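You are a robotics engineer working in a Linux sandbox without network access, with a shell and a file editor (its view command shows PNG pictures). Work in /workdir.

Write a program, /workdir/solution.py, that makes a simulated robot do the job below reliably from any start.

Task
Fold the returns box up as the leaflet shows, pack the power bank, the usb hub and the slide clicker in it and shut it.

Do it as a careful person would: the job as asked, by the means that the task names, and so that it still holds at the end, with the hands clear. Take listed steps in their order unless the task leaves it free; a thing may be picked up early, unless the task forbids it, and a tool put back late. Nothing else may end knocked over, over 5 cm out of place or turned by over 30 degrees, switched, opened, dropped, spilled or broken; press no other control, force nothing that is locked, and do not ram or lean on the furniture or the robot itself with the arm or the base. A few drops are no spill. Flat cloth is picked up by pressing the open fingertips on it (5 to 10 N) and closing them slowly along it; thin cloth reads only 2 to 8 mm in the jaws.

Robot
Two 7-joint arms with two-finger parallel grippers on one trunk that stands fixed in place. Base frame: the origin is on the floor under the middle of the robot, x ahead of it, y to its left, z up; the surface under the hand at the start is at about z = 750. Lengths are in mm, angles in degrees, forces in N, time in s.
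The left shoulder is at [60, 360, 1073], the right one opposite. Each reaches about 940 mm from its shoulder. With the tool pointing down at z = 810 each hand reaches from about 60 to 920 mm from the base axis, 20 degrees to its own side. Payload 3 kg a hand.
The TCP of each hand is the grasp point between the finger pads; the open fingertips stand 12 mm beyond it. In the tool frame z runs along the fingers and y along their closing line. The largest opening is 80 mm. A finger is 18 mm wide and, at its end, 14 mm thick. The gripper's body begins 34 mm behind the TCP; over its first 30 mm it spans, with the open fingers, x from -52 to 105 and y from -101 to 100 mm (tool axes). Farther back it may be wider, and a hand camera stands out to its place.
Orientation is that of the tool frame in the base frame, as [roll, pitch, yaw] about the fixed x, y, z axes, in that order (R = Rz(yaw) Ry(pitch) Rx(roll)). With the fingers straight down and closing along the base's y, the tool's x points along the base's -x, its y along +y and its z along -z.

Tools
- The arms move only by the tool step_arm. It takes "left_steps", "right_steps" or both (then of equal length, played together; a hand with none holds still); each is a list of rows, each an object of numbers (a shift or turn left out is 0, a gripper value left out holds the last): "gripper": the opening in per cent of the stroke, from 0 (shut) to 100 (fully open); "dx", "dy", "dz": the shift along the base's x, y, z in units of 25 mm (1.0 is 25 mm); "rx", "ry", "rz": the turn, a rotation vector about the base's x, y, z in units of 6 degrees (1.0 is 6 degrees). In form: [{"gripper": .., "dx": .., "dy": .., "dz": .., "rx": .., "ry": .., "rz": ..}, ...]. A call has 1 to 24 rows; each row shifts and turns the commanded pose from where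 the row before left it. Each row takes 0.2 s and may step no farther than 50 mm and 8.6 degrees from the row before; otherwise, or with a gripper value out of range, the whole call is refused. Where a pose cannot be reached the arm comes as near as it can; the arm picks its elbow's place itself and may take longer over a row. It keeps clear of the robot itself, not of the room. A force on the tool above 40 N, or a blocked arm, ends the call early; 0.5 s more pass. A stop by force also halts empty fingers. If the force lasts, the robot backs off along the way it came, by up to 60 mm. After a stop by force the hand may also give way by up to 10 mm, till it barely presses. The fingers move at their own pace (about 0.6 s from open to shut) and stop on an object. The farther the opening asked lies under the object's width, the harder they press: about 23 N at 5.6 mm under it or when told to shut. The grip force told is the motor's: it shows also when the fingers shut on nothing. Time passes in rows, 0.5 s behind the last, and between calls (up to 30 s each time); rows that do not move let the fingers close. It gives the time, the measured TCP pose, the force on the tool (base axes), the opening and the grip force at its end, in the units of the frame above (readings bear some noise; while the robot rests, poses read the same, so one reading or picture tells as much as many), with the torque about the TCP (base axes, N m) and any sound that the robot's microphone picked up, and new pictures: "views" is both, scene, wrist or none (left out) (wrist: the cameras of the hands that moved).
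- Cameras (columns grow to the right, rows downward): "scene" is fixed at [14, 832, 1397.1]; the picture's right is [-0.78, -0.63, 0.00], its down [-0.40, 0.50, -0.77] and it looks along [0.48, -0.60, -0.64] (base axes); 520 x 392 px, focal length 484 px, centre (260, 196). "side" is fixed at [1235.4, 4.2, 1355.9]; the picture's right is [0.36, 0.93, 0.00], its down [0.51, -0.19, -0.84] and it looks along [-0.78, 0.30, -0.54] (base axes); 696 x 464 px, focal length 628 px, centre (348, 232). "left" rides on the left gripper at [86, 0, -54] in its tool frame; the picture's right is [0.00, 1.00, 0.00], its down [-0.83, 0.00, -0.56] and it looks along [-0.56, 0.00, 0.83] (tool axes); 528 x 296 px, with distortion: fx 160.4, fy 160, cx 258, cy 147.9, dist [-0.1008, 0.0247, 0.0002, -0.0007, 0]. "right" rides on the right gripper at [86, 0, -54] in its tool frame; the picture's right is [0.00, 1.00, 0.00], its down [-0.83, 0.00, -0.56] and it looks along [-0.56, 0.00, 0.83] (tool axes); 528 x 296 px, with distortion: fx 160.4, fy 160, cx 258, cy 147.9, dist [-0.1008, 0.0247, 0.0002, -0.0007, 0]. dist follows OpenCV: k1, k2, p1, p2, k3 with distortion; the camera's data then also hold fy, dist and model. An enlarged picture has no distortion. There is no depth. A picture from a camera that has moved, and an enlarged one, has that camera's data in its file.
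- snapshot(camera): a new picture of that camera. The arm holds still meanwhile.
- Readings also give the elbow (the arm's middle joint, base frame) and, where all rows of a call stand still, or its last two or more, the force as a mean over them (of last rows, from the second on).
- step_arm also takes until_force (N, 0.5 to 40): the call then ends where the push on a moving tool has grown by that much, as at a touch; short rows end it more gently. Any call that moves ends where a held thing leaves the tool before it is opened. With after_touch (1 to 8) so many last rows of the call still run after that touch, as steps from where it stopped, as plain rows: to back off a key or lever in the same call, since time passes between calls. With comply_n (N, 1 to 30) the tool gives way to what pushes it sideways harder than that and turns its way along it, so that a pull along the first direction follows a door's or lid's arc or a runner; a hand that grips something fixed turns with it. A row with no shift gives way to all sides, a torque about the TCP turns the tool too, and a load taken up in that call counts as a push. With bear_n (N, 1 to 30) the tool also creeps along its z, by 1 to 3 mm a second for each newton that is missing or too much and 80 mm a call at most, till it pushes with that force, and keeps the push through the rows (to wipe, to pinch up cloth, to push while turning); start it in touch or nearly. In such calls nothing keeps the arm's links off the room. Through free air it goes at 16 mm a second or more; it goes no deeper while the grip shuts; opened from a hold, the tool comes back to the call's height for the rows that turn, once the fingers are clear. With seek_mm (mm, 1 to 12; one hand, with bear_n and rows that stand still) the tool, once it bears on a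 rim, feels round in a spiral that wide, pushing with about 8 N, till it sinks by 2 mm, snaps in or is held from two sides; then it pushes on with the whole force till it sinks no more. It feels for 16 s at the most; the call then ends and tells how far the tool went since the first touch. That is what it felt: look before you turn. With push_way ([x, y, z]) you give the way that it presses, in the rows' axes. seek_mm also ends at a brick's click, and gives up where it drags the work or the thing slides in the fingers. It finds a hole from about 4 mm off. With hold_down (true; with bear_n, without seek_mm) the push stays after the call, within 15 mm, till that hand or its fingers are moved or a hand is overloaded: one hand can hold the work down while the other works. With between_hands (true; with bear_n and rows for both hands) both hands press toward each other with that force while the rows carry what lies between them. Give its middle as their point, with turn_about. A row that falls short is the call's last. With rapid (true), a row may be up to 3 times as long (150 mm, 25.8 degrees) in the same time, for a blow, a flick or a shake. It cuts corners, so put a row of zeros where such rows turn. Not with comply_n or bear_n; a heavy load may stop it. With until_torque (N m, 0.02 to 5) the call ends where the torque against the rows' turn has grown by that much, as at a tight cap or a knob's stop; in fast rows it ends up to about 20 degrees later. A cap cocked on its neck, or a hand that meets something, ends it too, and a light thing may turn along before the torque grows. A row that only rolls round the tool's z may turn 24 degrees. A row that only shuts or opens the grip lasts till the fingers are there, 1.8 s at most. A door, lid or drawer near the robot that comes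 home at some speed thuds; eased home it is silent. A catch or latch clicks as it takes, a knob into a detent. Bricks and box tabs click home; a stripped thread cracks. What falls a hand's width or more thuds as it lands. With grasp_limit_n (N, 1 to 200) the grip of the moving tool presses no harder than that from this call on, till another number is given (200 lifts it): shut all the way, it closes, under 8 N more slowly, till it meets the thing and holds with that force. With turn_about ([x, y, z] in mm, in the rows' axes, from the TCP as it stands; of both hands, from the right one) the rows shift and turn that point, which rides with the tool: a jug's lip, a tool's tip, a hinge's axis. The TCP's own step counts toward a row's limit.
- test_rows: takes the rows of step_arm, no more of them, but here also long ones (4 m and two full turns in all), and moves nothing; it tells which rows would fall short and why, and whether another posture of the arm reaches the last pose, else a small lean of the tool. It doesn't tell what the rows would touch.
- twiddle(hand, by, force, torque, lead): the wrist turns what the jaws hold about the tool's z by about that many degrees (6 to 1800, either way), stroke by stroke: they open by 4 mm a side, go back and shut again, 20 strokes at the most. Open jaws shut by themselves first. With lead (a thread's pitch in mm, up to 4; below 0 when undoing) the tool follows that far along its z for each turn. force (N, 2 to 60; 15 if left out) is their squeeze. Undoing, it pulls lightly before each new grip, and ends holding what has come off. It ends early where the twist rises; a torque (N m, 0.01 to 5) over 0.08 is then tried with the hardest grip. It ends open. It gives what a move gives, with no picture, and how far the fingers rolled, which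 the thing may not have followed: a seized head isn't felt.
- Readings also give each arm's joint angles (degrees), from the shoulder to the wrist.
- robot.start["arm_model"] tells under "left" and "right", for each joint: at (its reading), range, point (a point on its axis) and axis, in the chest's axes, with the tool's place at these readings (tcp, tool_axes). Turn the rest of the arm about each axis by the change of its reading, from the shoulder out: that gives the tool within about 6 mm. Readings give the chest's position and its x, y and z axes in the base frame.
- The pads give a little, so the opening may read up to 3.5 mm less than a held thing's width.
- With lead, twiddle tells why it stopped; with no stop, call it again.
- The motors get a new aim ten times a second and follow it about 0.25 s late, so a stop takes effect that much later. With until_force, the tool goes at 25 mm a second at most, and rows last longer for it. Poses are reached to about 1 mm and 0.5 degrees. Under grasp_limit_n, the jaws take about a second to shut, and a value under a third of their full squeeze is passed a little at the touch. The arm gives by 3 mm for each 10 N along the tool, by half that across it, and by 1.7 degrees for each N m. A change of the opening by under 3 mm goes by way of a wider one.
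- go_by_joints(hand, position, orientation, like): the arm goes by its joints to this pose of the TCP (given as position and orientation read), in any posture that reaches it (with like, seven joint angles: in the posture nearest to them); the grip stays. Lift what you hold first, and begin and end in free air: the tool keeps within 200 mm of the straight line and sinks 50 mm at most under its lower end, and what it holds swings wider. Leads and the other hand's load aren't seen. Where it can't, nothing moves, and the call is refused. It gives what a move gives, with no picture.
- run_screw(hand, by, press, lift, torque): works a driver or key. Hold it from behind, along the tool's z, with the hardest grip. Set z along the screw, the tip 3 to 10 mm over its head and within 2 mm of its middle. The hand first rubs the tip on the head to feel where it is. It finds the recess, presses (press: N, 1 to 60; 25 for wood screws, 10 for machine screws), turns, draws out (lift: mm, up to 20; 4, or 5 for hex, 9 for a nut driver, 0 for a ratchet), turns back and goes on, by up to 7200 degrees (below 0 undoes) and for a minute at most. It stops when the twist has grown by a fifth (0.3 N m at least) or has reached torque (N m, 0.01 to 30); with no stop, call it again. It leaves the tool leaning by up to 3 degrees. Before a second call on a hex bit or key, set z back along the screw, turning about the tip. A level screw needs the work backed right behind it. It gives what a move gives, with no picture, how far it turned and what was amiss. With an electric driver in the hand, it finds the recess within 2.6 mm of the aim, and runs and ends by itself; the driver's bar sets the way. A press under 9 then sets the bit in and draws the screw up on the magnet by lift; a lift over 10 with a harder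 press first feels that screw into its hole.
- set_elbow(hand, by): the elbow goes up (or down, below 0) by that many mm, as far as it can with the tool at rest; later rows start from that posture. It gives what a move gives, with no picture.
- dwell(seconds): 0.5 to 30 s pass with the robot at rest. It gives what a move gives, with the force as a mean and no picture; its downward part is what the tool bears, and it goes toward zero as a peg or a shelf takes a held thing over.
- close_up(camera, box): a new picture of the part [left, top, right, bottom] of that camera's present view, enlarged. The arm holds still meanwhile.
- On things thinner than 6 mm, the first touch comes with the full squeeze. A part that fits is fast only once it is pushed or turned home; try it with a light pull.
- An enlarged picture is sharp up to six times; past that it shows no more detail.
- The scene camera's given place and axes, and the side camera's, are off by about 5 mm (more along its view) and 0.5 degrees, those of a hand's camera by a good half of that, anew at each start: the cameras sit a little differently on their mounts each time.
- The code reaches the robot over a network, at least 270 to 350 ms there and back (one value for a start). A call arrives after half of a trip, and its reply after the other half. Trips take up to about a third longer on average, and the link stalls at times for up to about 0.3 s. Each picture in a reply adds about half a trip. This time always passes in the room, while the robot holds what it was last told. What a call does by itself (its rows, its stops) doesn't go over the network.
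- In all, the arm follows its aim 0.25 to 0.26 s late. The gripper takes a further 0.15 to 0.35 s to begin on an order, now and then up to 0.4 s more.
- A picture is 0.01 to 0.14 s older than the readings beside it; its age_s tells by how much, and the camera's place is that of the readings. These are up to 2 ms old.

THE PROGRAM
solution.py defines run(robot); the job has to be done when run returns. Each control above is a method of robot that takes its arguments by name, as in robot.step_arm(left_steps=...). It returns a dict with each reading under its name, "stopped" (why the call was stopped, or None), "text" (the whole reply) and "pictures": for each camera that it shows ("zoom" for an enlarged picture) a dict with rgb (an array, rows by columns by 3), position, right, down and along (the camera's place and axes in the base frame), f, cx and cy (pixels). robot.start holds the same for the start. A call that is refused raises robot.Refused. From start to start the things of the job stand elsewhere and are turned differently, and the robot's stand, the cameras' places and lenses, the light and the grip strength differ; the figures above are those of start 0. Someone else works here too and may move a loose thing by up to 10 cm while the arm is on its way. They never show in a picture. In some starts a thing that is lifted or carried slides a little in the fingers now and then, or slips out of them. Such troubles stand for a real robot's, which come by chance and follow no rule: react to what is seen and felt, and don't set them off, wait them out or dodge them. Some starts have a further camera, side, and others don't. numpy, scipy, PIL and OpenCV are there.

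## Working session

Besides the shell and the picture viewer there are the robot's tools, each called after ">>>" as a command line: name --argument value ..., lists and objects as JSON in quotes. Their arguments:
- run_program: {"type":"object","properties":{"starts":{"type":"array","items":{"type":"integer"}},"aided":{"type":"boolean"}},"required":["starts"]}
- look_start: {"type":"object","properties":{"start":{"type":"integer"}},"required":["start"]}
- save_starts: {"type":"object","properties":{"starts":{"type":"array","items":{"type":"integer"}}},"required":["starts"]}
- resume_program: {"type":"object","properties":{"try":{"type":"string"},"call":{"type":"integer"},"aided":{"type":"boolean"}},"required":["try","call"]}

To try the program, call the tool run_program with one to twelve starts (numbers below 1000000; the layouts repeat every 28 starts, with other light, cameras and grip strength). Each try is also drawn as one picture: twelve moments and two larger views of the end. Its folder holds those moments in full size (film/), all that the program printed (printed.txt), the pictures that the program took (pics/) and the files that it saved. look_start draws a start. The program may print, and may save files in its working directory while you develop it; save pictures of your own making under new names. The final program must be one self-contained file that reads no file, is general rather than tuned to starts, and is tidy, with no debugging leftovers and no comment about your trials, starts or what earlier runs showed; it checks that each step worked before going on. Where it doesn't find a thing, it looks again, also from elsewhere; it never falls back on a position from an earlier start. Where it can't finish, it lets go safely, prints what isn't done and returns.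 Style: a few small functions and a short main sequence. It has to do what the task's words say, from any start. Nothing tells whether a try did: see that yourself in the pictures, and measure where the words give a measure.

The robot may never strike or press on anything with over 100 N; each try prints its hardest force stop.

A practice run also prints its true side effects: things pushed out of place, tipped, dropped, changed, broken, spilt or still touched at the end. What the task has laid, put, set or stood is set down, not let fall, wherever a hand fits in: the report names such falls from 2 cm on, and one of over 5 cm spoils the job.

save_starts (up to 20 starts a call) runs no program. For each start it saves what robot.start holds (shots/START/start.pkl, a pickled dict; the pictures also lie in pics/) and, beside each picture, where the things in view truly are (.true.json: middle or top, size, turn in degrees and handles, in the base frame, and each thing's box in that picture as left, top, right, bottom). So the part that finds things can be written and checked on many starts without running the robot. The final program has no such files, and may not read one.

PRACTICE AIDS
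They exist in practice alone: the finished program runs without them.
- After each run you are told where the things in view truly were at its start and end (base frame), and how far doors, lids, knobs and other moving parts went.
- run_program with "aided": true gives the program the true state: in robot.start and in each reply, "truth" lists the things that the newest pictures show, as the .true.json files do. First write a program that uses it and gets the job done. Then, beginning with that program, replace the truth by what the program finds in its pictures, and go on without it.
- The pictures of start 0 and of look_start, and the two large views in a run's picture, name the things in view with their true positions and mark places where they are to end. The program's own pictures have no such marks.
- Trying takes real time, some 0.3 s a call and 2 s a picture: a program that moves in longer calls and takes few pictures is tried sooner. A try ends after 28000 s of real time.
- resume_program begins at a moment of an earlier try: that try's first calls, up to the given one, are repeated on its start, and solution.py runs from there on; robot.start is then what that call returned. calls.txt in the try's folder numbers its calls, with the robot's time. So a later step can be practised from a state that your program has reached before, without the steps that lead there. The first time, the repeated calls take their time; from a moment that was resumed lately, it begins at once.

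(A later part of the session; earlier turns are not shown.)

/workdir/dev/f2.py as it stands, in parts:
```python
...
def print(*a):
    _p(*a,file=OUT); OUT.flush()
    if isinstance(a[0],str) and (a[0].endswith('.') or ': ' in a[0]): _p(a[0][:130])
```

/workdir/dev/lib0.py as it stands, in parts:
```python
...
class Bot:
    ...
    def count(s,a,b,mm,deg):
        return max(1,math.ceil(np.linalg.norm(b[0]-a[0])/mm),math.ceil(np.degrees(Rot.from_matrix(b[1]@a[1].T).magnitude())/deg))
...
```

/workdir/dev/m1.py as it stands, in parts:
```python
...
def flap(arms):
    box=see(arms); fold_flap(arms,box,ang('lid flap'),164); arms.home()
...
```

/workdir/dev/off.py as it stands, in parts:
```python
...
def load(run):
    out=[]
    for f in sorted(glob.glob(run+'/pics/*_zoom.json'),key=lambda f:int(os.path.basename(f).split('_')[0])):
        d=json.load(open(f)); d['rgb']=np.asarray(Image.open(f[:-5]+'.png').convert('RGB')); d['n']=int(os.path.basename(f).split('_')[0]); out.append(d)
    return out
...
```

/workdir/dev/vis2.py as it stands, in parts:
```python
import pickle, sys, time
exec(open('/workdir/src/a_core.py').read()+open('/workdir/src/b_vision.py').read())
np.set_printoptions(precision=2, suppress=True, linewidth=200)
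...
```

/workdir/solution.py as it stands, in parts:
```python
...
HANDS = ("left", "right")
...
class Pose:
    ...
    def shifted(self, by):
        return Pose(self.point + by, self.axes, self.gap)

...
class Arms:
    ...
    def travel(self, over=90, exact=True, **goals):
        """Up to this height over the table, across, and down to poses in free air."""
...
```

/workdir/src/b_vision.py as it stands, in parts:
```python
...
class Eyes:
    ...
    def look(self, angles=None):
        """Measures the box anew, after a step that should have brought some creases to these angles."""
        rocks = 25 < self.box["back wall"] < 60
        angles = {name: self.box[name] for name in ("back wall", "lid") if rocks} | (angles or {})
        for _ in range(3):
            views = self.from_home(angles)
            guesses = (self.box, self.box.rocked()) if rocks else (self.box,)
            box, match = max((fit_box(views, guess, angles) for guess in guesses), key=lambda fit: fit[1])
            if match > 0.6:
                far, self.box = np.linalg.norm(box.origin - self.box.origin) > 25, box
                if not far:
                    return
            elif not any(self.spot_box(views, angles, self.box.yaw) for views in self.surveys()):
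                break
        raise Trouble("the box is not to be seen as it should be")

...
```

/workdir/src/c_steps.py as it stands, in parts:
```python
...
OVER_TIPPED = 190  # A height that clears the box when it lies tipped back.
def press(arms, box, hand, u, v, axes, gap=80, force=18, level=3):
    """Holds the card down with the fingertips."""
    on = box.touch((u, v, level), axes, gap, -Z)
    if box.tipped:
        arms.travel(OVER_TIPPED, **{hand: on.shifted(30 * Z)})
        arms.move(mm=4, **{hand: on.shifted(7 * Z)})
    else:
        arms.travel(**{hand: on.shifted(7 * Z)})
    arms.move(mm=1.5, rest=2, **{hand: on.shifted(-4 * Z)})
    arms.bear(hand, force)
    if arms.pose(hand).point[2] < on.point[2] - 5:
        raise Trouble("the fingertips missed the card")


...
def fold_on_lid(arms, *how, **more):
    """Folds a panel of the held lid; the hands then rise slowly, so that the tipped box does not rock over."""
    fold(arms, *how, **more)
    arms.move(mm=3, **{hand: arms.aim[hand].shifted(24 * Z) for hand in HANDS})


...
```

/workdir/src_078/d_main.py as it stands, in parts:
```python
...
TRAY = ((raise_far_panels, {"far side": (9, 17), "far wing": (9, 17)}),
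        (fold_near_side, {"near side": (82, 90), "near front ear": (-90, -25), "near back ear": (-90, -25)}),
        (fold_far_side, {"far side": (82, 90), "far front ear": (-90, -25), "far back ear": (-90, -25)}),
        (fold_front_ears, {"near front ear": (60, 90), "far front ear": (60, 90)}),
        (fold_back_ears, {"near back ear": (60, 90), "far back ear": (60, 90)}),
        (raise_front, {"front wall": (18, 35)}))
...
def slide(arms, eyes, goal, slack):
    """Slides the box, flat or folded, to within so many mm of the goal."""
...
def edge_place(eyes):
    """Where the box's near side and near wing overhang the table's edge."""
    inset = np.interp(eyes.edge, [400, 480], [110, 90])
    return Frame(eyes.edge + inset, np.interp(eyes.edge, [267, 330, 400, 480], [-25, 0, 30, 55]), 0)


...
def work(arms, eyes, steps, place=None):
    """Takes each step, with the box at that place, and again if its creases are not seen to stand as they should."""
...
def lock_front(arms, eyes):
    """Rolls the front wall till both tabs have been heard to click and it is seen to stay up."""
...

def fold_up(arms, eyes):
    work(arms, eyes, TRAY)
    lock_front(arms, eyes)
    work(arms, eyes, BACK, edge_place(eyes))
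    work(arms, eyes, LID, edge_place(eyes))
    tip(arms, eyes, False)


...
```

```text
truly, at the start (base frame, mm): returns box middle [512.0, 229.0, 751.0], turned -41.0 degrees; power bank middle [400.0, -45.0, 760.0], turned 42.0 degrees; returns box inside top [513.0, 230.0, 753.0], turned -41.0 degrees; usb hub middle [518.0, -87.0, 759.0], turned -111.0 degrees; slide clicker middle [661.0, -34.0, 760.0], turned 91.0 degrees; returns box back wall middle [579.0, 306.0, 751.0], turned to -0.0 degrees (shut 90.0, open 0.0); returns box lid middle [642.0, 380.0, 751.0], turned to 0.0 degrees (shut 90.0, open 0.0); returns box right back ear middle [675.0, 223.0, 751.0], turned to 0.0 degrees (shut 90.0, open 0.0); returns box right lid wing middle [733.0, 306.0, 751.0], turned to 0.0 degrees (shut 90.0, open 0.0); returns box left back ear middle [483.0, 389.0, 751.0], turned to 0.0 degrees (shut 90.0, open 0.0); returns box left lid wing middle [556.0, 458.0, 751.0], turned to 0.0 degrees (shut 90.0, open 0.0); returns box lid flap middle [703.0, 450.0, 751.0], turned to 0.0 degrees (shut 90.0, open 0.0); returns box right side middle [608.0, 146.0, 751.0], turned to 0.0 degrees (shut 90.0, open 0.0); returns box left side middle [416.0, 312.0, 751.0], turned to 0.0 degrees (shut 90.0, open 0.0); returns box front wall middle [445.0, 151.0, 751.0], turned to -0.0 degrees (shut 90.0, open 0.0); returns box right front ear middle [541.0, 68.0, 751.0], turned to -0.0 degrees (shut 90.0, open 0.0)
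truly, at the end (base frame, mm): returns box middle [434.0, 0.0, 751.0], turned -90.0 degrees; power bank middle [437.0, 61.0, 763.0], turned -90.0 degrees; returns box inside top [436.0, 0.0, 753.0], turned -90.0 degrees; usb hub middle [436.0, 4.0, 762.0], turned 180.0 degrees; slide clicker middle [439.0, -53.0, 763.0], turned 90.0 degrees; returns box right lid wing middle [438.0, -98.0, 783.0], turned to 87.9 degrees (shut 90.0, open 0.0); returns box right side middle [434.0, -102.0, 777.0], turned to 89.8 degrees (shut 90.0, open 0.0); returns box right back ear middle [508.0, -73.0, 777.0], turned to 89.9 degrees (shut 90.0, open 0.0); returns box right front ear middle [361.0, -73.0, 777.0], turned to 89.6 degrees (shut 90.0, open 0.0); returns box lid middle [440.0, 0.0, 803.0], turned to 91.7 degrees (shut 90.0, open 0.0); returns box wall top middle [360.0, -1.0, 803.0], turned to 85.1 degrees (shut 90.0, open 0.0); returns box lid flap middle [374.0, -1.0, 782.0], turned to 103.3 degrees (shut 90.0, open 0.0); returns box inner wall middle [364.0, -1.0, 778.0], turned to 94.1 degrees (shut 90.0, open 0.0); returns box back wall middle [511.0, 0.0, 777.0], turned to 88.1 degrees (shut 90.0, open 0.0); returns box front wall middle [357.0, -1.0, 777.0], turned to 89.5 degrees (shut 90.0, open 0.0)
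truly, parts that move: returns box back wall turns from 90 (shut) to 0 (open) degrees: -0 at the start, -0.3 to 88.3 on the way, 88.1 at the end; returns box lid turns from 90 (shut) to 0 (open) degrees: 0 at the start, -0.1 to 91.7 on the way, 91.7 at the end; returns box right back ear turns from 90 (shut) to 0 (open) degrees: 0 at the start, -51.9 to 151 on the way, 89.9 at the end; returns box right lid wing turns from 90 (shut) to 0 (open) degrees: 0 at the start, -0.1 to 101.2 on the way, 87.9 at the end; returns box left back ear turns from 90 (shut) to 0 (open) degrees: 0 at the start, -53.2 to 151.5 on the way, 90 at the end; returns box left lid wing turns from 90 (shut) to 0 (open) degrees: 0 at the start, 0 to 104.3 on the way, 88 at the end; returns box lid flap turns from 90 (shut) to 0 (open) degrees: 0 at the start, 0 to 172 on the way, 103.3 at the end; returns box right side turns from 90 (shut) to 0 (open) degrees: 0 at the start, 0 to 152.7 on the way, 89.8 at the end
The box is folded up, packed and shut.

start 11: the program ran to its end; ended at 1363 s after 474 calls; force stops 0; side effects: none; picture: runs/079_start11/film.png
truly, at the start (base frame, mm): returns box middle [575.0, 242.0, 751.0], turned 15.0 degrees; power bank middle [444.0, -135.0, 760.0], turned 85.0 degrees; returns box inside top [575.0, 244.0, 753.0], turned 15.0 degrees; usb hub middle [739.0, -1.0, 759.0], turned -53.0 degrees; slide clicker middle [638.0, -137.0, 760.0], turned 76.0 degrees; returns box left side middle [453.0, 209.0, 751.0], turned to 0.0 degrees (shut 90.0, open 0.0); returns box left back ear middle [426.0, 307.0, 751.0], turned to 0.0 degrees (shut 90.0, open 0.0); returns box back wall middle [548.0, 341.0, 751.0], turned to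 -0.0 degrees (shut 90.0, open 0.0); returns box left front ear middle [480.0, 110.0, 751.0], turned to -0.0 degrees (shut 90.0, open 0.0); returns box front wall middle [602.0, 144.0, 751.0], turned to -0.0 degrees (shut 90.0, open 0.0); returns box left lid wing middle [409.0, 407.0, 751.0], turned to 0.0 degrees (shut 90.0, open 0.0); returns box wall top middle [610.0, 116.0, 751.0], turned to -0.0 degrees (shut 90.0, open 0.0); returns box lid middle [522.0, 434.0, 751.0], turned to 0.0 degrees (shut 90.0, open 0.0); returns box inner wall middle [617.0, 88.0, 751.0], turned to -0.0 degrees (shut 90.0, open 0.0); returns box right side middle [698.0, 276.0, 751.0], turned to 0.0 degrees (shut 90.0, open 0.0); returns box right back ear middle [671.0, 374.0, 751.0], turned to 0.0 degrees (shut 90.0, open 0.0)
truly, at the end (base frame, mm): returns box middle [484.0, -1.0, 751.0], turned -91.0 degrees; power bank middle [486.0, 64.0, 763.0], turned 89.0 degrees; returns box inside top [486.0, -1.0, 753.0], turned -91.0 degrees; usb hub middle [485.0, 4.0, 762.0], turned 179.0 degrees; slide clicker middle [483.0, -52.0, 763.0], turned 88.0 degrees; returns box right lid wing middle [483.0, -99.0, 784.0], turned to 87.9 degrees (shut 90.0, open 0.0); returns box right side middle [482.0, -103.0, 777.0], turned to 89.8 degrees (shut 90.0, open 0.0); returns box right front ear middle [409.0, -71.0, 777.0], turned to 89.6 degrees (shut 90.0, open 0.0); returns box right back ear middle [556.0, -76.0, 777.0], turned to 90.0 degrees (shut 90.0, open 0.0); returns box lid middle [489.0, -1.0, 803.0], turned to 89.1 degrees (shut 90.0, open 0.0); returns box wall top middle [411.0, 1.0, 803.0], turned to 86.8 degrees (shut 90.0, open 0.0); returns box lid flap middle [422.0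, 1.0, 783.0], turned to 103.3 degrees (shut 90.0, open 0.0); returns box inner wall middle [415.0, 1.0, 778.0], turned to 92.4 degrees (shut 90.0, open 0.0); returns box front wall middle [408.0, 1.0, 777.0], turned to 89.4 degrees (shut 90.0, open 0.0)
truly, parts that move: returns box left side turns from 90 (shut) to 0 (open) degrees: 0 at the start, 0 to 150.1 on the way, 89.9 at the end; returns box left back ear turns from 90 (shut) to 0 (open) degrees: 0 at the start, -42.5 to 150.9 on the way, 90 at the end; returns box back wall turns from 90 (shut) to 0 (open) degrees: -0 at the start, -0.7 to 43.4 on the way, 38.8 at the end; returns box left front ear turns from 90 (shut) to 0 (open) degrees: -0 at the start, -42.6 to 151.8 on the way, 89.6 at the end; returns box front wall turns from 90 (shut) to 0 (open) degrees: -0 at the start, -1 to 90.5 on the way, 89.4 at the end; returns box left lid wing turns from 90 (shut) to 0 (open) degrees: 0 at the start, 0 to 98.9 on the way, 88 at the end; returns box wall top turns from 90 (shut) to 0 (open) degrees: -0 at the start, -7 to 97.8 on the way, 86.8 at the end; returns box lid turns from 90 (shut) to 0 (open) degrees: 0 at the start, -0.1 to 89.1 on the way, 89.1 at the end
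The box is folded up, packed and shut.

start 14: the program ran to its end; ended at 1274 s after 438 calls; force stops 0; side effects: none; picture: runs/079_start14/film.png
truly, at the start (base frame, mm): returns box middle [505.0, 108.0, 751.0], turned 11.0 degrees; power bank middle [454.0, -147.0, 760.0], turned -142.0 degrees; returns box inside top [505.0, 110.0, 753.0], turned 11.0 degrees; usb hub middle [564.0, -146.0, 759.0], turned 77.0 degrees; slide clicker middle [574.0, -302.0, 760.0], turned -94.0 degrees; returns box right side middle [630.0, 133.0, 751.0], turned to 0.0 degrees (shut 90.0, open 0.0); returns box right back ear middle [610.0, 233.0, 751.0], turned to 0.0 degrees (shut 90.0, open 0.0); returns box right front ear middle [650.0, 32.0, 751.0], turned to -0.0 degrees (shut 90.0, open 0.0); leaflet middle [941.0, 175.0, 883.0], turned -97.0 degrees; returns box right lid wing middle [580.0, 329.0, 751.0], turned to 0.0 degrees (shut 90.0, open 0.0); returns box back wall middle [485.0, 208.0, 751.0], turned to -0.0 degrees (shut 90.0, open 0.0); returns box front wall middle [525.0, 8.0, 751.0], turned to -0.0 degrees (shut 90.0, open 0.0); returns box lid middle [466.0, 303.0, 751.0], turned to -0.0 degrees (shut 90.0, open 0.0); returns box wall top middle [531.0, -21.0, 751.0], turned to -0.0 degrees (shut 90.0, open 0.0); returns box inner wall middle [537.0, -48.0, 751.0], turned to -0.0 degrees (shut 90.0, open 0.0); returns box left side middle [381.0, 83.0, 751.0], turned to -0.0 degrees (shut 90.0, open 0.0)
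truly, at the end (base frame, mm): returns box middle [486.0, -1.0, 751.0], turned -90.0 degrees; power bank middle [489.0, 62.0, 763.0], turned 90.0 degrees; returns box inside top [488.0, -1.0, 753.0], turned -90.0 degrees; usb hub middle [490.0, 4.0, 762.0], turned 0.0 degrees; slide clicker middle [490.0, -52.0, 763.0], turned -90.0 degrees; returns box right lid wing middle [488.0, -99.0, 783.0], turned to 87.9 degrees (shut 90.0, open 0.0); returns box right side middle [486.0, -103.0, 777.0], turned to 89.7 degrees (shut 90.0, open 0.0); returns box right front ear middle [413.0, -74.0, 777.0], turned to 89.6 degrees (shut 90.0, open 0.0); returns box right back ear middle [559.0, -74.0, 777.0], turned to 90.0 degrees (shut 90.0, open 0.0); returns box lid middle [490.0, -1.0, 803.0], turned to 89.3 degrees (shut 90.0, open 0.0); returns box wall top middle [412.0, -1.0, 803.0], turned to 85.8 degrees (shut 90.0, open 0.0); returns box lid flap middle [424.0, -1.0, 782.0], turned to 103.3 degrees (shut 90.0, open 0.0); returns box inner wall middle [416.0, -1.0, 778.0], turned to 93.4 degrees (shut 90.0, open 0.0); returns box front wall middle [409.0, -1.0, 777.0], turned to 89.5 degrees (shut 90.0, open 0.0)
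truly, parts that move: returns box right side turns from 90 (shut) to 0 (open) degrees: 0 at the start, 0 to 149.9 on the way, 89.7 at the end; returns box right back ear turns from 90 (shut) to 0 (open) degrees: 0 at the start, -41.4 to 150.8 on the way, 90 at the end; returns box right front ear turns from 90 (shut) to 0 (open) degrees: -0 at the start, -41.5 to 151.3 on the way, 89.6 at the end; returns box right lid wing turns from 90 (shut) to 0 (open) degrees: 0 at the start, -0.1 to 99.2 on the way, 87.9 at the end; returns box back wall turns from 90 (shut) to 0 (open) degrees: -0 at the start, -0.8 to 43.6 on the way, 38.4 at the end; returns box front wall turns from 90 (shut) to 0 (open) degrees: -0 at the start, -0.2 to 90.5 on the way, 89.5 at the end; returns box lid turns from 90 (shut) to 0 (open) degrees: -0 at the start, -0.1 to 89.3 on the way, 89.3 at the end; returns box wall top turns from 90 (shut) to 0 (open) degrees: -0 at the start, -0.2 to 97.6 on the way, 85.8 at the end
The box is folded up, packed and shut.

start 15: the program ran to its end; ended at 1404 s after 519 calls; force stops 0; side effects: none; picture: runs/079_start15/film.png
truly, at the start (base frame, mm): returns box middle [534.0, 132.0, 751.0], turned 2.0 degrees; power bank middle [392.0, -56.0, 760.0], turned 47.0 degrees; returns box inside top [533.0, 134.0, 753.0], turned 2.0 degrees; usb hub middle [561.0, -175.0, 759.0], turned -104.0 degrees; slide clicker middle [703.0, -123.0, 760.0], turned -35.0 degrees; returns box right lid wing middle [642.0, 339.0, 751.0], turned to 0.0 degrees (shut 90.0, open 0.0); returns box lid middle [526.0, 331.0, 751.0], turned to 0.0 degrees (shut 90.0, open 0.0); returns box back wall middle [530.0, 234.0, 751.0], turned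 to -0.0 degrees (shut 90.0, open 0.0); returns box right back ear middle [656.0, 239.0, 751.0], turned to 0.0 degrees (shut 90.0, open 0.0); returns box lid flap middle [522.0, 423.0, 751.0], turned to 0.0 degrees (shut 90.0, open 0.0); leaflet middle [814.0, 188.0, 883.0], turned -95.0 degrees; returns box inner wall middle [540.0, -28.0, 751.0], turned to -0.0 degrees (shut 90.0, open 0.0); returns box right side middle [661.0, 137.0, 751.0], turned to 0.0 degrees (shut 90.0, open 0.0); returns box wall top middle [539.0, 1.0, 751.0], turned to -0.0 degrees (shut 90.0, open 0.0); returns box left lid wing middle [409.0, 330.0, 751.0], turned to 0.0 degrees (shut 90.0, open 0.0); returns box left back ear middle [403.0, 229.0, 751.0], turned to 0.0 degrees (shut 90.0, open 0.0)
truly, at the end (base frame, mm): returns box middle [435.0, 0.0, 751.0], turned -89.0 degrees; power bank middle [438.0, 66.0, 763.0], turned -89.0 degrees; returns box inside top [437.0, 1.0, 753.0], turned -89.0 degrees; usb hub middle [433.0, 8.0, 762.0], turned -179.0 degrees; slide clicker middle [440.0, -50.0, 763.0], turned -89.0 degrees; returns box right lid wing middle [438.0, -97.0, 784.0], turned to 87.9 degrees (shut 90.0, open 0.0); returns box right side middle [437.0, -101.0, 777.0], turned to 89.8 degrees (shut 90.0, open 0.0); returns box right front ear middle [363.0, -73.0, 777.0], turned to 89.6 degrees (shut 90.0, open 0.0); returns box right back ear middle [510.0, -71.0, 777.0], turned to 90.0 degrees (shut 90.0, open 0.0); returns box lid middle [440.0, 1.0, 804.0], turned to 88.5 degrees (shut 90.0, open 0.0); returns box wall top middle [362.0, -1.0, 803.0], turned to 84.5 degrees (shut 90.0, open 0.0); returns box lid flap middle [373.0, -1.0, 784.0], turned to 103.3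 degrees (shut 90.0, open 0.0)
truly, parts that move: returns box right lid wing turns from 90 (shut) to 0 (open) degrees: 0 at the start, 0 to 101.6 on the way, 87.9 at the end; returns box lid turns from 90 (shut) to 0 (open) degrees: 0 at the start, -0.1 to 88.5 on the way, 88.5 at the end; returns box back wall turns from 90 (shut) to 0 (open) degrees: -0 at the start, -1.6 to 43.8 on the way, 38.3 at the end; returns box right back ear turns from 90 (shut) to 0 (open) degrees: 0 at the start, -48.5 to 151.3 on the way, 90 at the end; returns box lid flap turns from 90 (shut) to 0 (open) degrees: 0 at the start, 0 to 172 on the way, 103.3 at the end; returns box inner wall turns from 90 (shut) to 0 (open) degrees: -0 at the start, -10.3 to 109 on the way, 94.7 at the end; returns box right side turns from 90 (shut) to 0 (open) degrees: 0 at the start, 0 to 151.7 on the way, 89.8 at the end; returns box wall top turns from 90 (shut) to 0 (open) degrees: -0 at the start, -7.5 to 98.2 on the way, 84.5 at the end
carry: stopped in row 9 (right hand): the held thing left the tool; the commanded pose is now the measured one
The box is folded up, packed and shut.

start 16: the program ran to its end; ended at 1375 s after 493 calls; force stops 0; side effects: none; picture: runs/079_start16/film.png
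truly, at the start (base frame, mm): returns box middle [601.0, 120.0, 751.0], turned 29.0 degrees; power bank middle [511.0, -138.0, 760.0], turned -105.0 degrees; returns box inside top [600.0, 122.0, 753.0], turned 29.0 degrees; usb hub middle [658.0, -147.0, 759.0], turned -93.0 degrees; slide clicker middle [753.0, -114.0, 760.0], turned -36.0 degrees; returns box back wall middle [551.0, 209.0, 751.0], turned to -0.0 degrees (shut 90.0, open 0.0); returns box lid middle [504.0, 294.0, 751.0], turned to -0.0 degrees (shut 90.0, open 0.0); returns box left lid wing middle [400.0, 240.0, 751.0], turned to 0.0 degrees (shut 90.0, open 0.0); returns box left back ear middle [440.0, 147.0, 751.0], turned to 0.0 degrees (shut 90.0, open 0.0); returns box right lid wing middle [604.0, 354.0, 751.0], turned to 0.0 degrees (shut 90.0, open 0.0); returns box lid flap middle [459.0, 375.0, 751.0], turned to 0.0 degrees (shut 90.0, open 0.0); returns box right back ear middle [662.0, 271.0, 751.0], turned to 0.0 degrees (shut 90.0, open 0.0); returns box left side middle [490.0, 58.0, 751.0], turned to 0.0 degrees (shut 90.0, open 0.0); returns box right side middle [712.0, 182.0, 751.0], turned to 0.0 degrees (shut 90.0, open 0.0); returns box left front ear middle [540.0, -31.0, 751.0], turned to -0.0 degrees (shut 90.0, open 0.0); returns box front wall middle [651.0, 31.0, 751.0], turned to -0.0 degrees (shut 90.0, open 0.0)
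truly, at the end (base frame, mm): returns box middle [537.0, -2.0, 751.0], turned -90.0 degrees; power bank middle [541.0, 61.0, 763.0], turned -90.0 degrees; returns box inside top [539.0, -2.0, 753.0], turned -90.0 degrees; usb hub middle [542.0, 3.0, 762.0], turned -180.0 degrees; slide clicker middle [541.0, -55.0, 763.0], turned -90.0 degrees; returns box right lid wing middle [539.0, -100.0, 784.0], turned to 87.9 degrees (shut 90.0, open 0.0); returns box right side middle [538.0, -104.0, 777.0], turned to 89.5 degrees (shut 90.0, open 0.0); returns box right front ear middle [464.0, -75.0, 777.0], turned to 89.6 degrees (shut 90.0, open 0.0); returns box wall top middle [464.0, -2.0, 803.0], turned to 85.4 degrees (shut 90.0, open 0.0); returns box lid middle [542.0, -2.0, 803.0], turned to 88.7 degrees (shut 90.0, open 0.0); returns box right back ear middle [611.0, -75.0, 777.0], turned to 90.0 degrees (shut 90.0, open 0.0); returns box lid flap middle [475.0, -2.0, 784.0], turned to 103.3 degrees (shut 90.0, open 0.0); returns box inner wall middle [468.0, -2.0, 778.0], turned to 93.8 degrees (shut 90.0, open 0.0); returns box front wall middle [461.0, -2.0, 777.0], turned to 89.5 degrees (shut 90.0, open 0.0)
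truly, parts that move: returns box back wall turns from 90 (shut) to 0 (open) degrees: -0 at the start, -0.9 to 43.8 on the way, 38.1 at the end; returns box lid turns from 90 (shut) to 0 (open) degrees: -0 at the start, -0.1 to 88.7 on the way, 88.7 at the end; returns box left lid wing turns from 90 (shut) to 0 (open) degrees: 0 at the start, 0 to 101 on the way, 87.9 at the end; returns box left back ear turns from 90 (shut) to 0 (open) degrees: 0 at the start, -42.8 to 151 on the way, 90 at the end; returns box right lid wing turns from 90 (shut) to 0 (open) degrees: 0 at the start, -0.1 to 103.3 on the way, 87.9 at the end; returns box lid flap turns from 90 (shut) to 0 (open) degrees: 0 at the start, 0 to 172 on the way, 103.3 at the end; returns box right back ear turns from 90 (shut) to 0 (open) degrees: 0 at the start, -38.8 to 150.3 on the way, 90 at the end; returns box left side turns from 90 (shut) to 0 (open) degrees: 0 at the start, 0 to 150.2 on the way, 89.6 at the end
carry: stopped in row 8 (right hand): the held thing left the tool; the commanded pose is now the measured one
carry: stopped in row 9 (right hand): the held thing left the tool; the commanded pose is now the measured one
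The box is folded up, packed and shut.

start 22: the program ran to its end; ended at 1560 s after 545 calls; force stops 0; side effects: none; picture: runs/079_start22/film.png
truly, at the start (base frame, mm): returns box middle [627.0, 332.0, 751.0], turned -19.0 degrees; power bank middle [442.0, -60.0, 760.0], turned -13.0 degrees; returns box inside top [628.0, 334.0, 753.0], turned -19.0 degrees; usb hub middle [718.0, 89.0, 759.0], turned -146.0 degrees; slide clicker middle [592.0, -18.0, 760.0], turned 25.0 degrees; returns box left front ear middle [474.0, 276.0, 751.0], turned to -0.0 degrees (shut 90.0, open 0.0); returns box left side middle [507.0, 373.0, 751.0], turned to 0.0 degrees (shut 90.0, open 0.0); returns box left back ear middle [540.0, 469.0, 751.0], turned to 0.0 degrees (shut 90.0, open 0.0); returns box front wall middle [595.0, 235.0, 751.0], turned to -0.0 degrees (shut 90.0, open 0.0); returns box wall top middle [585.0, 208.0, 751.0], turned to -0.0 degrees (shut 90.0, open 0.0); returns box inner wall middle [576.0, 181.0, 751.0], turned to -0.0 degrees (shut 90.0, open 0.0); returns box back wall middle [660.0, 429.0, 751.0], turned to -0.0 degrees (shut 90.0, open 0.0); returns box left lid wing middle [582.0, 561.0, 751.0], turned to 0.0 degrees (shut 90.0, open 0.0); returns box right front ear middle [715.0, 194.0, 751.0], turned to -0.0 degrees (shut 90.0, open 0.0); returns box right side middle [748.0, 291.0, 751.0], turned to 0.0 degrees (shut 90.0, open 0.0); returns box lid middle [691.0, 521.0, 751.0], turned to 0.0 degrees (shut 90.0, open 0.0)
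truly, at the end (base frame, mm): returns box middle [437.0, 5.0, 751.0], turned -88.0 degrees; power bank middle [439.0, 70.0, 763.0], turned -88.0 degrees; returns box inside top [439.0, 5.0, 753.0], turned -88.0 degrees; usb hub middle [439.0, 9.0, 762.0], turned -178.0 degrees; slide clicker middle [446.0, -49.0, 763.0], turned -88.0 degrees; returns box right lid wing middle [441.0, -93.0, 784.0], turned to 87.9 degrees (shut 90.0, open 0.0); returns box right side middle [440.0, -97.0, 777.0], turned to 89.7 degrees (shut 90.0, open 0.0); returns box right front ear middle [366.0, -69.0, 777.0], turned to 89.6 degrees (shut 90.0, open 0.0); returns box right back ear middle [512.0, -66.0, 777.0], turned to 90.0 degrees (shut 90.0, open 0.0); returns box lid middle [442.0, 5.0, 803.0], turned to 88.9 degrees (shut 90.0, open 0.0); returns box wall top middle [364.0, 3.0, 803.0], turned to 84.0 degrees (shut 90.0, open 0.0); returns box lid flap middle [375.0, 3.0, 783.0], turned to 103.3 degrees (shut 90.0, open 0.0); returns box inner wall middle [367.0, 3.0, 778.0], turned to 95.1 degrees (shut 90.0, open 0.0)
truly, parts that move: returns box left front ear turns from 90 (shut) to 0 (open) degrees: -0 at the start, -50.3 to 151.4 on the way, 89.6 at the end; returns box left side turns from 90 (shut) to 0 (open) degrees: 0 at the start, 0 to 152.2 on the way, 89.9 at the end; returns box left back ear turns from 90 (shut) to 0 (open) degrees: 0 at the start, -50.2 to 150.5 on the way, 90 at the end; returns box front wall turns from 90 (shut) to 0 (open) degrees: -0 at the start, -2.3 to 90.5 on the way, 89.5 at the end; returns box wall top turns from 90 (shut) to 0 (open) degrees: -0 at the start, -0.1 to 97.7 on the way, 84 at the end; returns box inner wall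 turns from 90 (shut) to 0 (open) degrees: -0 at the start, -0.1 to 111.3 on the way, 95.1 at the end; returns box back wall turns from 90 (shut) to 0 (open) degrees: -0 at the start, -2.3 to 44 on the way, 38.6 at the end; returns box left lid wing turns from 90 (shut) to 0 (open) degrees: 0 at the start, 0 to 103 on the way, 87.9 at the end
roll_front: stopped in row 23 (right hand): the held thing left the tool; the commanded pose is now the measured one
The box is folded up, packed and shut.
```

```bash
cd /workdir; cp -r src src_079; for d in runs/079_*; do echo -n "$d: "; awk '$2 ~ /^[0-9]+$/ && $1!="carry" && $1!="hover" && $1!="find_all" && $1!="packed"{c[$1]++} END{for(k in c) if(c[k]>1 && !(k=="rock"&&c[k]==2) && !(k=="slide_tray"&&c[k]==2)) printf "%s x%d ",k,c[k]; print ""}' $d/out.txt; done; grep -h "^raise_back" runs/079_*/out.txt | cut -d']' -f3-; grep -h "^press_lid\|^tuck_lid" runs/079_*/out.txt | cut -d']' -f3- | paste - - | cut -c1-150; python3 - <<'E'
import pickle,glob,numpy as np
for run in sorted(glob.glob('/workdir/runs/079_*')):
    M=pickle.load(open(run+'/moves.pkl','rb')); S=[m for m in M if m[0]=='raise_back']
    i=[k for k,m in enumerate(S) if 'until_force' in m[3]][0]
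    mx={}
    for tag,n,c,a,r,aim in M:
        for h in('left','right'): mx[tag]=max(mx.get(tag,0),np.linalg.norm(r[h+'_wrist_force']))
    top=sorted(mx.items(),key=lambda t:-t[1])[:3]
    print(run[-8:],(S[i][4]['stopped'] or 'no touch')[:18],[round(m[4]['right_wrist_force'][2]) for m in S[i:i+7]],[(k,round(v)) for k,v in top])
E
```

```text
runs/079_start1: rock x4 slide_blank x3 
runs/079_start10: slide_blank x3 
runs/079_start11: slide_blank x3 
runs/079_start14: slide_blank x2 
runs/079_start15: rock x4 slide_blank x3 slide_tray x3 
runs/079_start16: slide_blank x3 find x2 
runs/079_start2: slide_blank x3 
runs/079_start22: roll_front x2 rock x4 slide_blank x3 slide_tray x3 
runs/079_start4: rock x4 slide_blank x3 
runs/079_start5: slide_blank x2 slide_tray x3 
runs/079_start6: slide_blank x3 
runs/079_start8: slide_blank x3 
 bw:42/-0 lid:9/13 flap:24/23 clk 2
 bw:47/44 lid:4/7 flap:25/23 clk 2
 bw:46/-0 lid:4/8 flap:23/24 clk 2
 bw:43/44 lid:10/9 flap:20/24 clk 2
 bw:47/44 lid:3/7 flap:24/23 clk 2
 bw:45/44 lid:6/7 flap:24/24 clk 2
 bw:44/-0 lid:8/11 flap:26/24 clk 2
 bw:47/44 lid:3/7 flap:24/25 clk 2
 bw:43/44 lid:10/8 flap:21/24 clk 2
 bw:46/-0 lid:5/8 flap:24/23 clk 2
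 bw:45/0 lid:7/10 flap:24/23 clk 2
 bw:45/44 lid:5/7 flap:22/24 clk 2
 bw:88/35 lid:75/77 nw:88/88 fw:88/88 clk 2	 bw:88/35 lid:91/92 clk 2
 bw:88/88 lid:76/75 nw:88/88 fw:88/88 clk 2	 lid:91/92 clk 2
 bw:91/39 lid:72/73 nw:88/88 fw:88/88 clk 2	 bw:91/39 lid:87/89 clk 2
 bw:89/38 lid:75/75 nw:88/88 fw:88/88 clk 2	 bw:89/38 lid:92/89 clk 2
 bw:92/38 lid:70/72 nw:88/88 fw:88/88 clk 2	 bw:92/38 lid:90/88 clk 2
 bw:91/38 lid:71/71 nw:88/88 fw:88/88 clk 2	 bw:91/38 lid:88/89 clk 2
 bw:90/37 lid:74/74 nw:88/88 fw:88/88 clk 2	 lid:91/89 clk 2
 bw:91/39 lid:75/75 nw:88/88 fw:88/88 clk 2	 bw:91/39 lid:88/89 clk 2
 bw:90/37 lid:74/75 nw:88/88 fw:88/88 clk 2	 bw:90/37 lid:89/90 clk 2
 bw:91/90 lid:72/72 nw:88/88 fw:88/88 clk 2	 lid:90/89 clk 2
 bw:87/38 lid:79/79 nw:88/88 fw:88/88 clk 2	 bw:87/38 lid:96/93 clk 2
 bw:91/39 lid:72/73 nw:88/88 fw:88/87 clk 2	 bw:91/39 lid:88/89 clk 2
9_start1 stopped in row 6 ( [2, 12, 19, 16, 16, 14, 14] [('fold_far_side', 24), ('roll_front', 22), ('fold_far_wing', 22)]
_start10 stopped in row 10  [1, 14, 17, 17, 17, 16, 16] [('fold_far_side', 25), ('raise_far_panels', 24), ('roll_front', 23)]
_start11 stopped in row 9 ( [2, 14, 16, 17, 16, 16, 17] [('fold_far_side', 26), ('fold_front_ears', 22), ('raise_far_panels', 22)]
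_start14 stopped in row 10  [2, 11, 19, 17, 18, 18, 18] [('fold_far_side', 27), ('roll_front', 24), ('fold_near_side', 22)]
_start15 stopped in row 12  [2, 12, 17, 16, 17, 17, 16] [('fold_far_side', 24), ('fold_near_wing', 22), ('roll_front', 21)]
_start16 stopped in row 12  [2, 12, 17, 16, 16, 17, 16] [('fold_far_side', 24), ('fold_near_side', 23), ('raise_far_panels', 22)]
9_start2 stopped in row 9 ( [2, 11, 18, 17, 17, 17, 16] [('fold_far_side', 28), ('slide_blank', 22), ('roll_front', 22)]
_start22 stopped in row 13  [1, 15, 16, 20, 18, 19, 20] [('fold_far_side', 26), ('roll_front', 24), ('fold_near_wing', 21)]
9_start4 stopped in row 12  [1, 13, 17, 17, 18, 17, 16] [('fold_far_side', 26), ('roll_front', 24), ('fold_near_wing', 21)]
9_start5 stopped in row 10  [3, 14, 16, 19, 17, 17, 17] [('fold_far_side', 28), ('roll_front', 26), ('slide_blank', 22)]
9_start6 stopped in row 11  [2, 10, 18, 17, 17, 17, 16] [('fold_far_side', 25), ('raise_flap', 23), ('fold_near_wing', 22)]
9_start8 stopped in row 11  [2, 11, 17, 15, 17, 16, 15] [('fold_far_side', 27), ('fold_near_wing', 22), ('roll_front', 22)]
```

```bash
cd /workdir; for s in 1 4 15 22; do echo == $s; sed -n '/^seat_tabs/,/^carry/p' runs/079_start$s/out.txt | sed 's/  */ /g' | grep -v hover | cut -c1-130; done
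```

```text
== 1
seat_tabs 269 758 [493.7 19.2] 0.8 err [ 0.7 -0.8] fw:88/89 wt:85/87 iw:96/92 clk 2
raise_flap 287 811 [494.9 21.2] 0.6 err [ 0.9 -0.8] flap:17/17 clk 2
raise_back 308 878 [494.9 22.3] 0.6 err [-0.1 -0.7] bw:42/-0 lid:9/13 flap:24/23 clk 2
rock 319 905 [494.4 25.6] 0.4 err [ 1.4 -14.4] base:36/0 bw:36/37 clk 2
fold_far_wing 338 963 [493.4 24.8] 0.0 err [ 0.4 -0.2] base:0/0 fw:61/61 clk 2
rock 349 992 [494.2 26.9] 0.1 err [ 1.2 -14.1] base:35/0 clk 2
fold_near_wing 367 1045 [496.6 32.5] 0.8 err [0.6 0.5] base:0/0 nw:61/61 clk 2
rock 378 1074 [497.2 32. ] 0.4 err [ 1.2 -13. ] base:34/0 clk 2
fold_flap 400 1153 [498.1 30.6] 0.6 err [ 1.1 -13.4] base:34/0 flap:102/104 clk 2
rock 411 1183 [499. 30.1] 0.4 err [ 1. -0.9] clk 2
carry 428 1217 [499.2 30.5] 0.5 err [ 1.2 -0.5] clk 2
== 4
seat_tabs 251 727 [535. 35.7] 2.3 err [0. 1.7] fw:88/89 wt:83/87 iw:97/92 clk 2
raise_flap 268 778 [537.8 35.6] 2.2 err [0.8 1.6] flap:18/18 clk 2
raise_back 287 845 [538.4 34.2] 2.2 err [0.4 0.2] bw:43/44 lid:10/8 flap:21/24 clk 2
rock 298 873 [542.3 34.4] 2.0 err [ 1.3 -15.6] base:39/0 clk 2
fold_far_wing 317 930 [541.6 35.2] 1.7 err [ 0.6 -14.8] base:39/0 fw:60/59 clk 2
fold_near_wing 336 986 [544.2 35.1] 2.4 err [ 1.2 -14.9] base:39/0 nw:59/60 clk 2
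rock 347 1015 [545.1 36.8] 2.0 err [ 0.1 -0.2] bw:29/39 lid:17/5 clk 2
slide_tray 358 1040 [525.3 36.3] -0.9 err [-0.7 0.3] lid:19/5 clk 2
rock 369 1069 [524.2 38.2] -0.9 err [ 0.2 -13.8] base:37/0 bw:37/38 lid:6/6 clk 2
fold_flap 391 1148 [524.4 37.9] -0.8 err [ -0.6 -14.1] base:37/0 flap:102/104 clk 2
rock 402 1178 [527.1 39. ] -1.1 err [0.1 1. ] lid:12/5 clk 2
carry 419 1214 [526.1 38.2] -1.3 err [0.1 0.2] clk 2
== 15
seat_tabs 266 725 [443.2 0.3] 1.3 err [-0.8 1.3] fw:87/89 wt:83/87 iw:97/93 clk 2
raise_flap 284 778 [442.5 2.2] 1.5 err [-0.5 2.2] flap:17/17 clk 2
raise_back 304 843 [443.2 2.5] 1.5 err [0.2 2.5] bw:47/44 lid:3/7 flap:24/23 clk 2
rock 315 870 [446.2 3.7] 1.5 err [ 0.2 -16.3] base:39/0 bw:39/39 clk 2
fold_far_wing 334 926 [446.2 5.2] 1.4 err [ 0.2 -14.8] base:39/0 fw:61/59 clk 2
fold_near_wing 353 982 [448.2 5.6] 1.6 err [ 0.2 -14.4] base:39/0 nw:58/57 clk 2
rock 364 1015 [448.7 4.2] 2.4 err [0.7 0.2] clk 2
slide_tray 375 1039 [430.4 -2.6] 0.3 err [0.4 1.4] clk 2
rock 386 1068 [430.1 -5.2] 0.2 err [ 0.1 -14.2] base:38/0 lid:4/5 clk 2
fold_flap 409 1147 [430.9 -5.5] 0.2 err [ -0.1 -14.5] base:38/0 flap:102/104 clk 2
rock 420 1178 [429.5 -4. ] 0.2 err [-0.5 0. ] lid:10/4 clk 2
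slide_tray 431 1202 [470.2 25.8] -2.9 err [0.2 0.8] lid:16/5 clk 2
carry 448 1236 [470.4 25.9] -2.9 err [0.4 0.9] lid:17/5 clk 2
== 22
seat_tabs 294 860 [444.7 6. ] 1.4 err [0.7 2. ] fw:89/89 wt:87/86 iw:94/93 clk 2
raise_flap 312 913 [446.6 7.6] 1.8 err [1.6 1.6] flap:20/19 clk 2
raise_back 333 983 [446.8 6.6] 1.9 err [0.8 1.6] bw:47/44 lid:3/7 flap:24/25 clk 2
rock 344 1012 [448.7 2.6] 1.8 err [ 0.7 -17.4] base:40/0 bw:40/39 clk 2
fold_far_wing 363 1068 [448.7 6.9] 1.7 err [ 1.7 -14.1] base:39/0 fw:59/58 clk 2
rock 374 1101 [450.9 7.7] 2.1 err [1.9 2.7] clk 2
slide_tray 385 1127 [430.2 -0.3] 0.3 err [1.2 2.7] clk 2
rock 396 1157 [429.7 0.9] 0.0 err [ 0.7 -14.1] base:38/0 clk 2
fold_near_wing 415 1215 [431.8 1.2] 0.3 err [ 0.8 -13.8] base:38/0 nw:60/60 clk 2
fold_flap 435 1292 [432.5 1. ] 0.5 err [ 1.5 -14. ] base:38/0 flap:102/104 clk 2
rock 446 1326 [435.2 1.6] 0.7 err [1.2 1.6] clk 2
slide_tray 457 1350 [469.2 26.2] -2.8 err [1.2 2.2] clk 2
carry 474 1385 [469. 26.2] -2.8 err [1. 2.2] clk 2
```

```bash
cd /workdir; python3 - <<'E'
def sub(p,a,b):
    s=open(p).read(); assert s.count(a)==1,(p,a); open(p,'w').write(s.replace(a,b))
sub('src/c_steps.py','arms.aim[hand].shifted(24 * Z) for hand in HANDS','arms.aim[hand].shifted(45 * Z) for hand in HANDS')
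sub('src/c_steps.py','arms.travel(OVER_TIPPED, **{hand: on.shifted(30 * Z)})','arms.travel(OVER_TIPPED, **{hand: on.shifted(40 * Z)})')
sub('src/b_vision.py','rocks = 25 < self.box["back wall"] < 60','rocks = 15 < self.box["back wall"] < 60')
sub('src/d_main.py','''def fold_up(arms, eyes):
    work(arms, eyes, TRAY)
    lock_front(arms, eyes)
''','''def fold_up(arms, eyes):
    """Folds in the leaflet's order: sides, ears, front wall, back wall, then the lid's wings and flap."""
    work(arms, eyes, TRAY)
    lock_front(arms, eyes)
    slide(arms, eyes, edge_place(eyes), 7)
''')
E
./mk.sh src/*.py; grep -n -i "truth\|open(\|pickle\|import " solution.py; awk 'length>125' solution.py | wc -l; python3 -m pyflakes solution.py 2>&1 | head; cp solution.py solution_080.py; cp -r src src_080
```

```text
6:import math
7:from collections import namedtuple
8:from contextlib import suppress
10:import cv2
11:import numpy as np
12:from scipy.spatial.transform import Rotation
0
python3.13: No module named pyflakes
```

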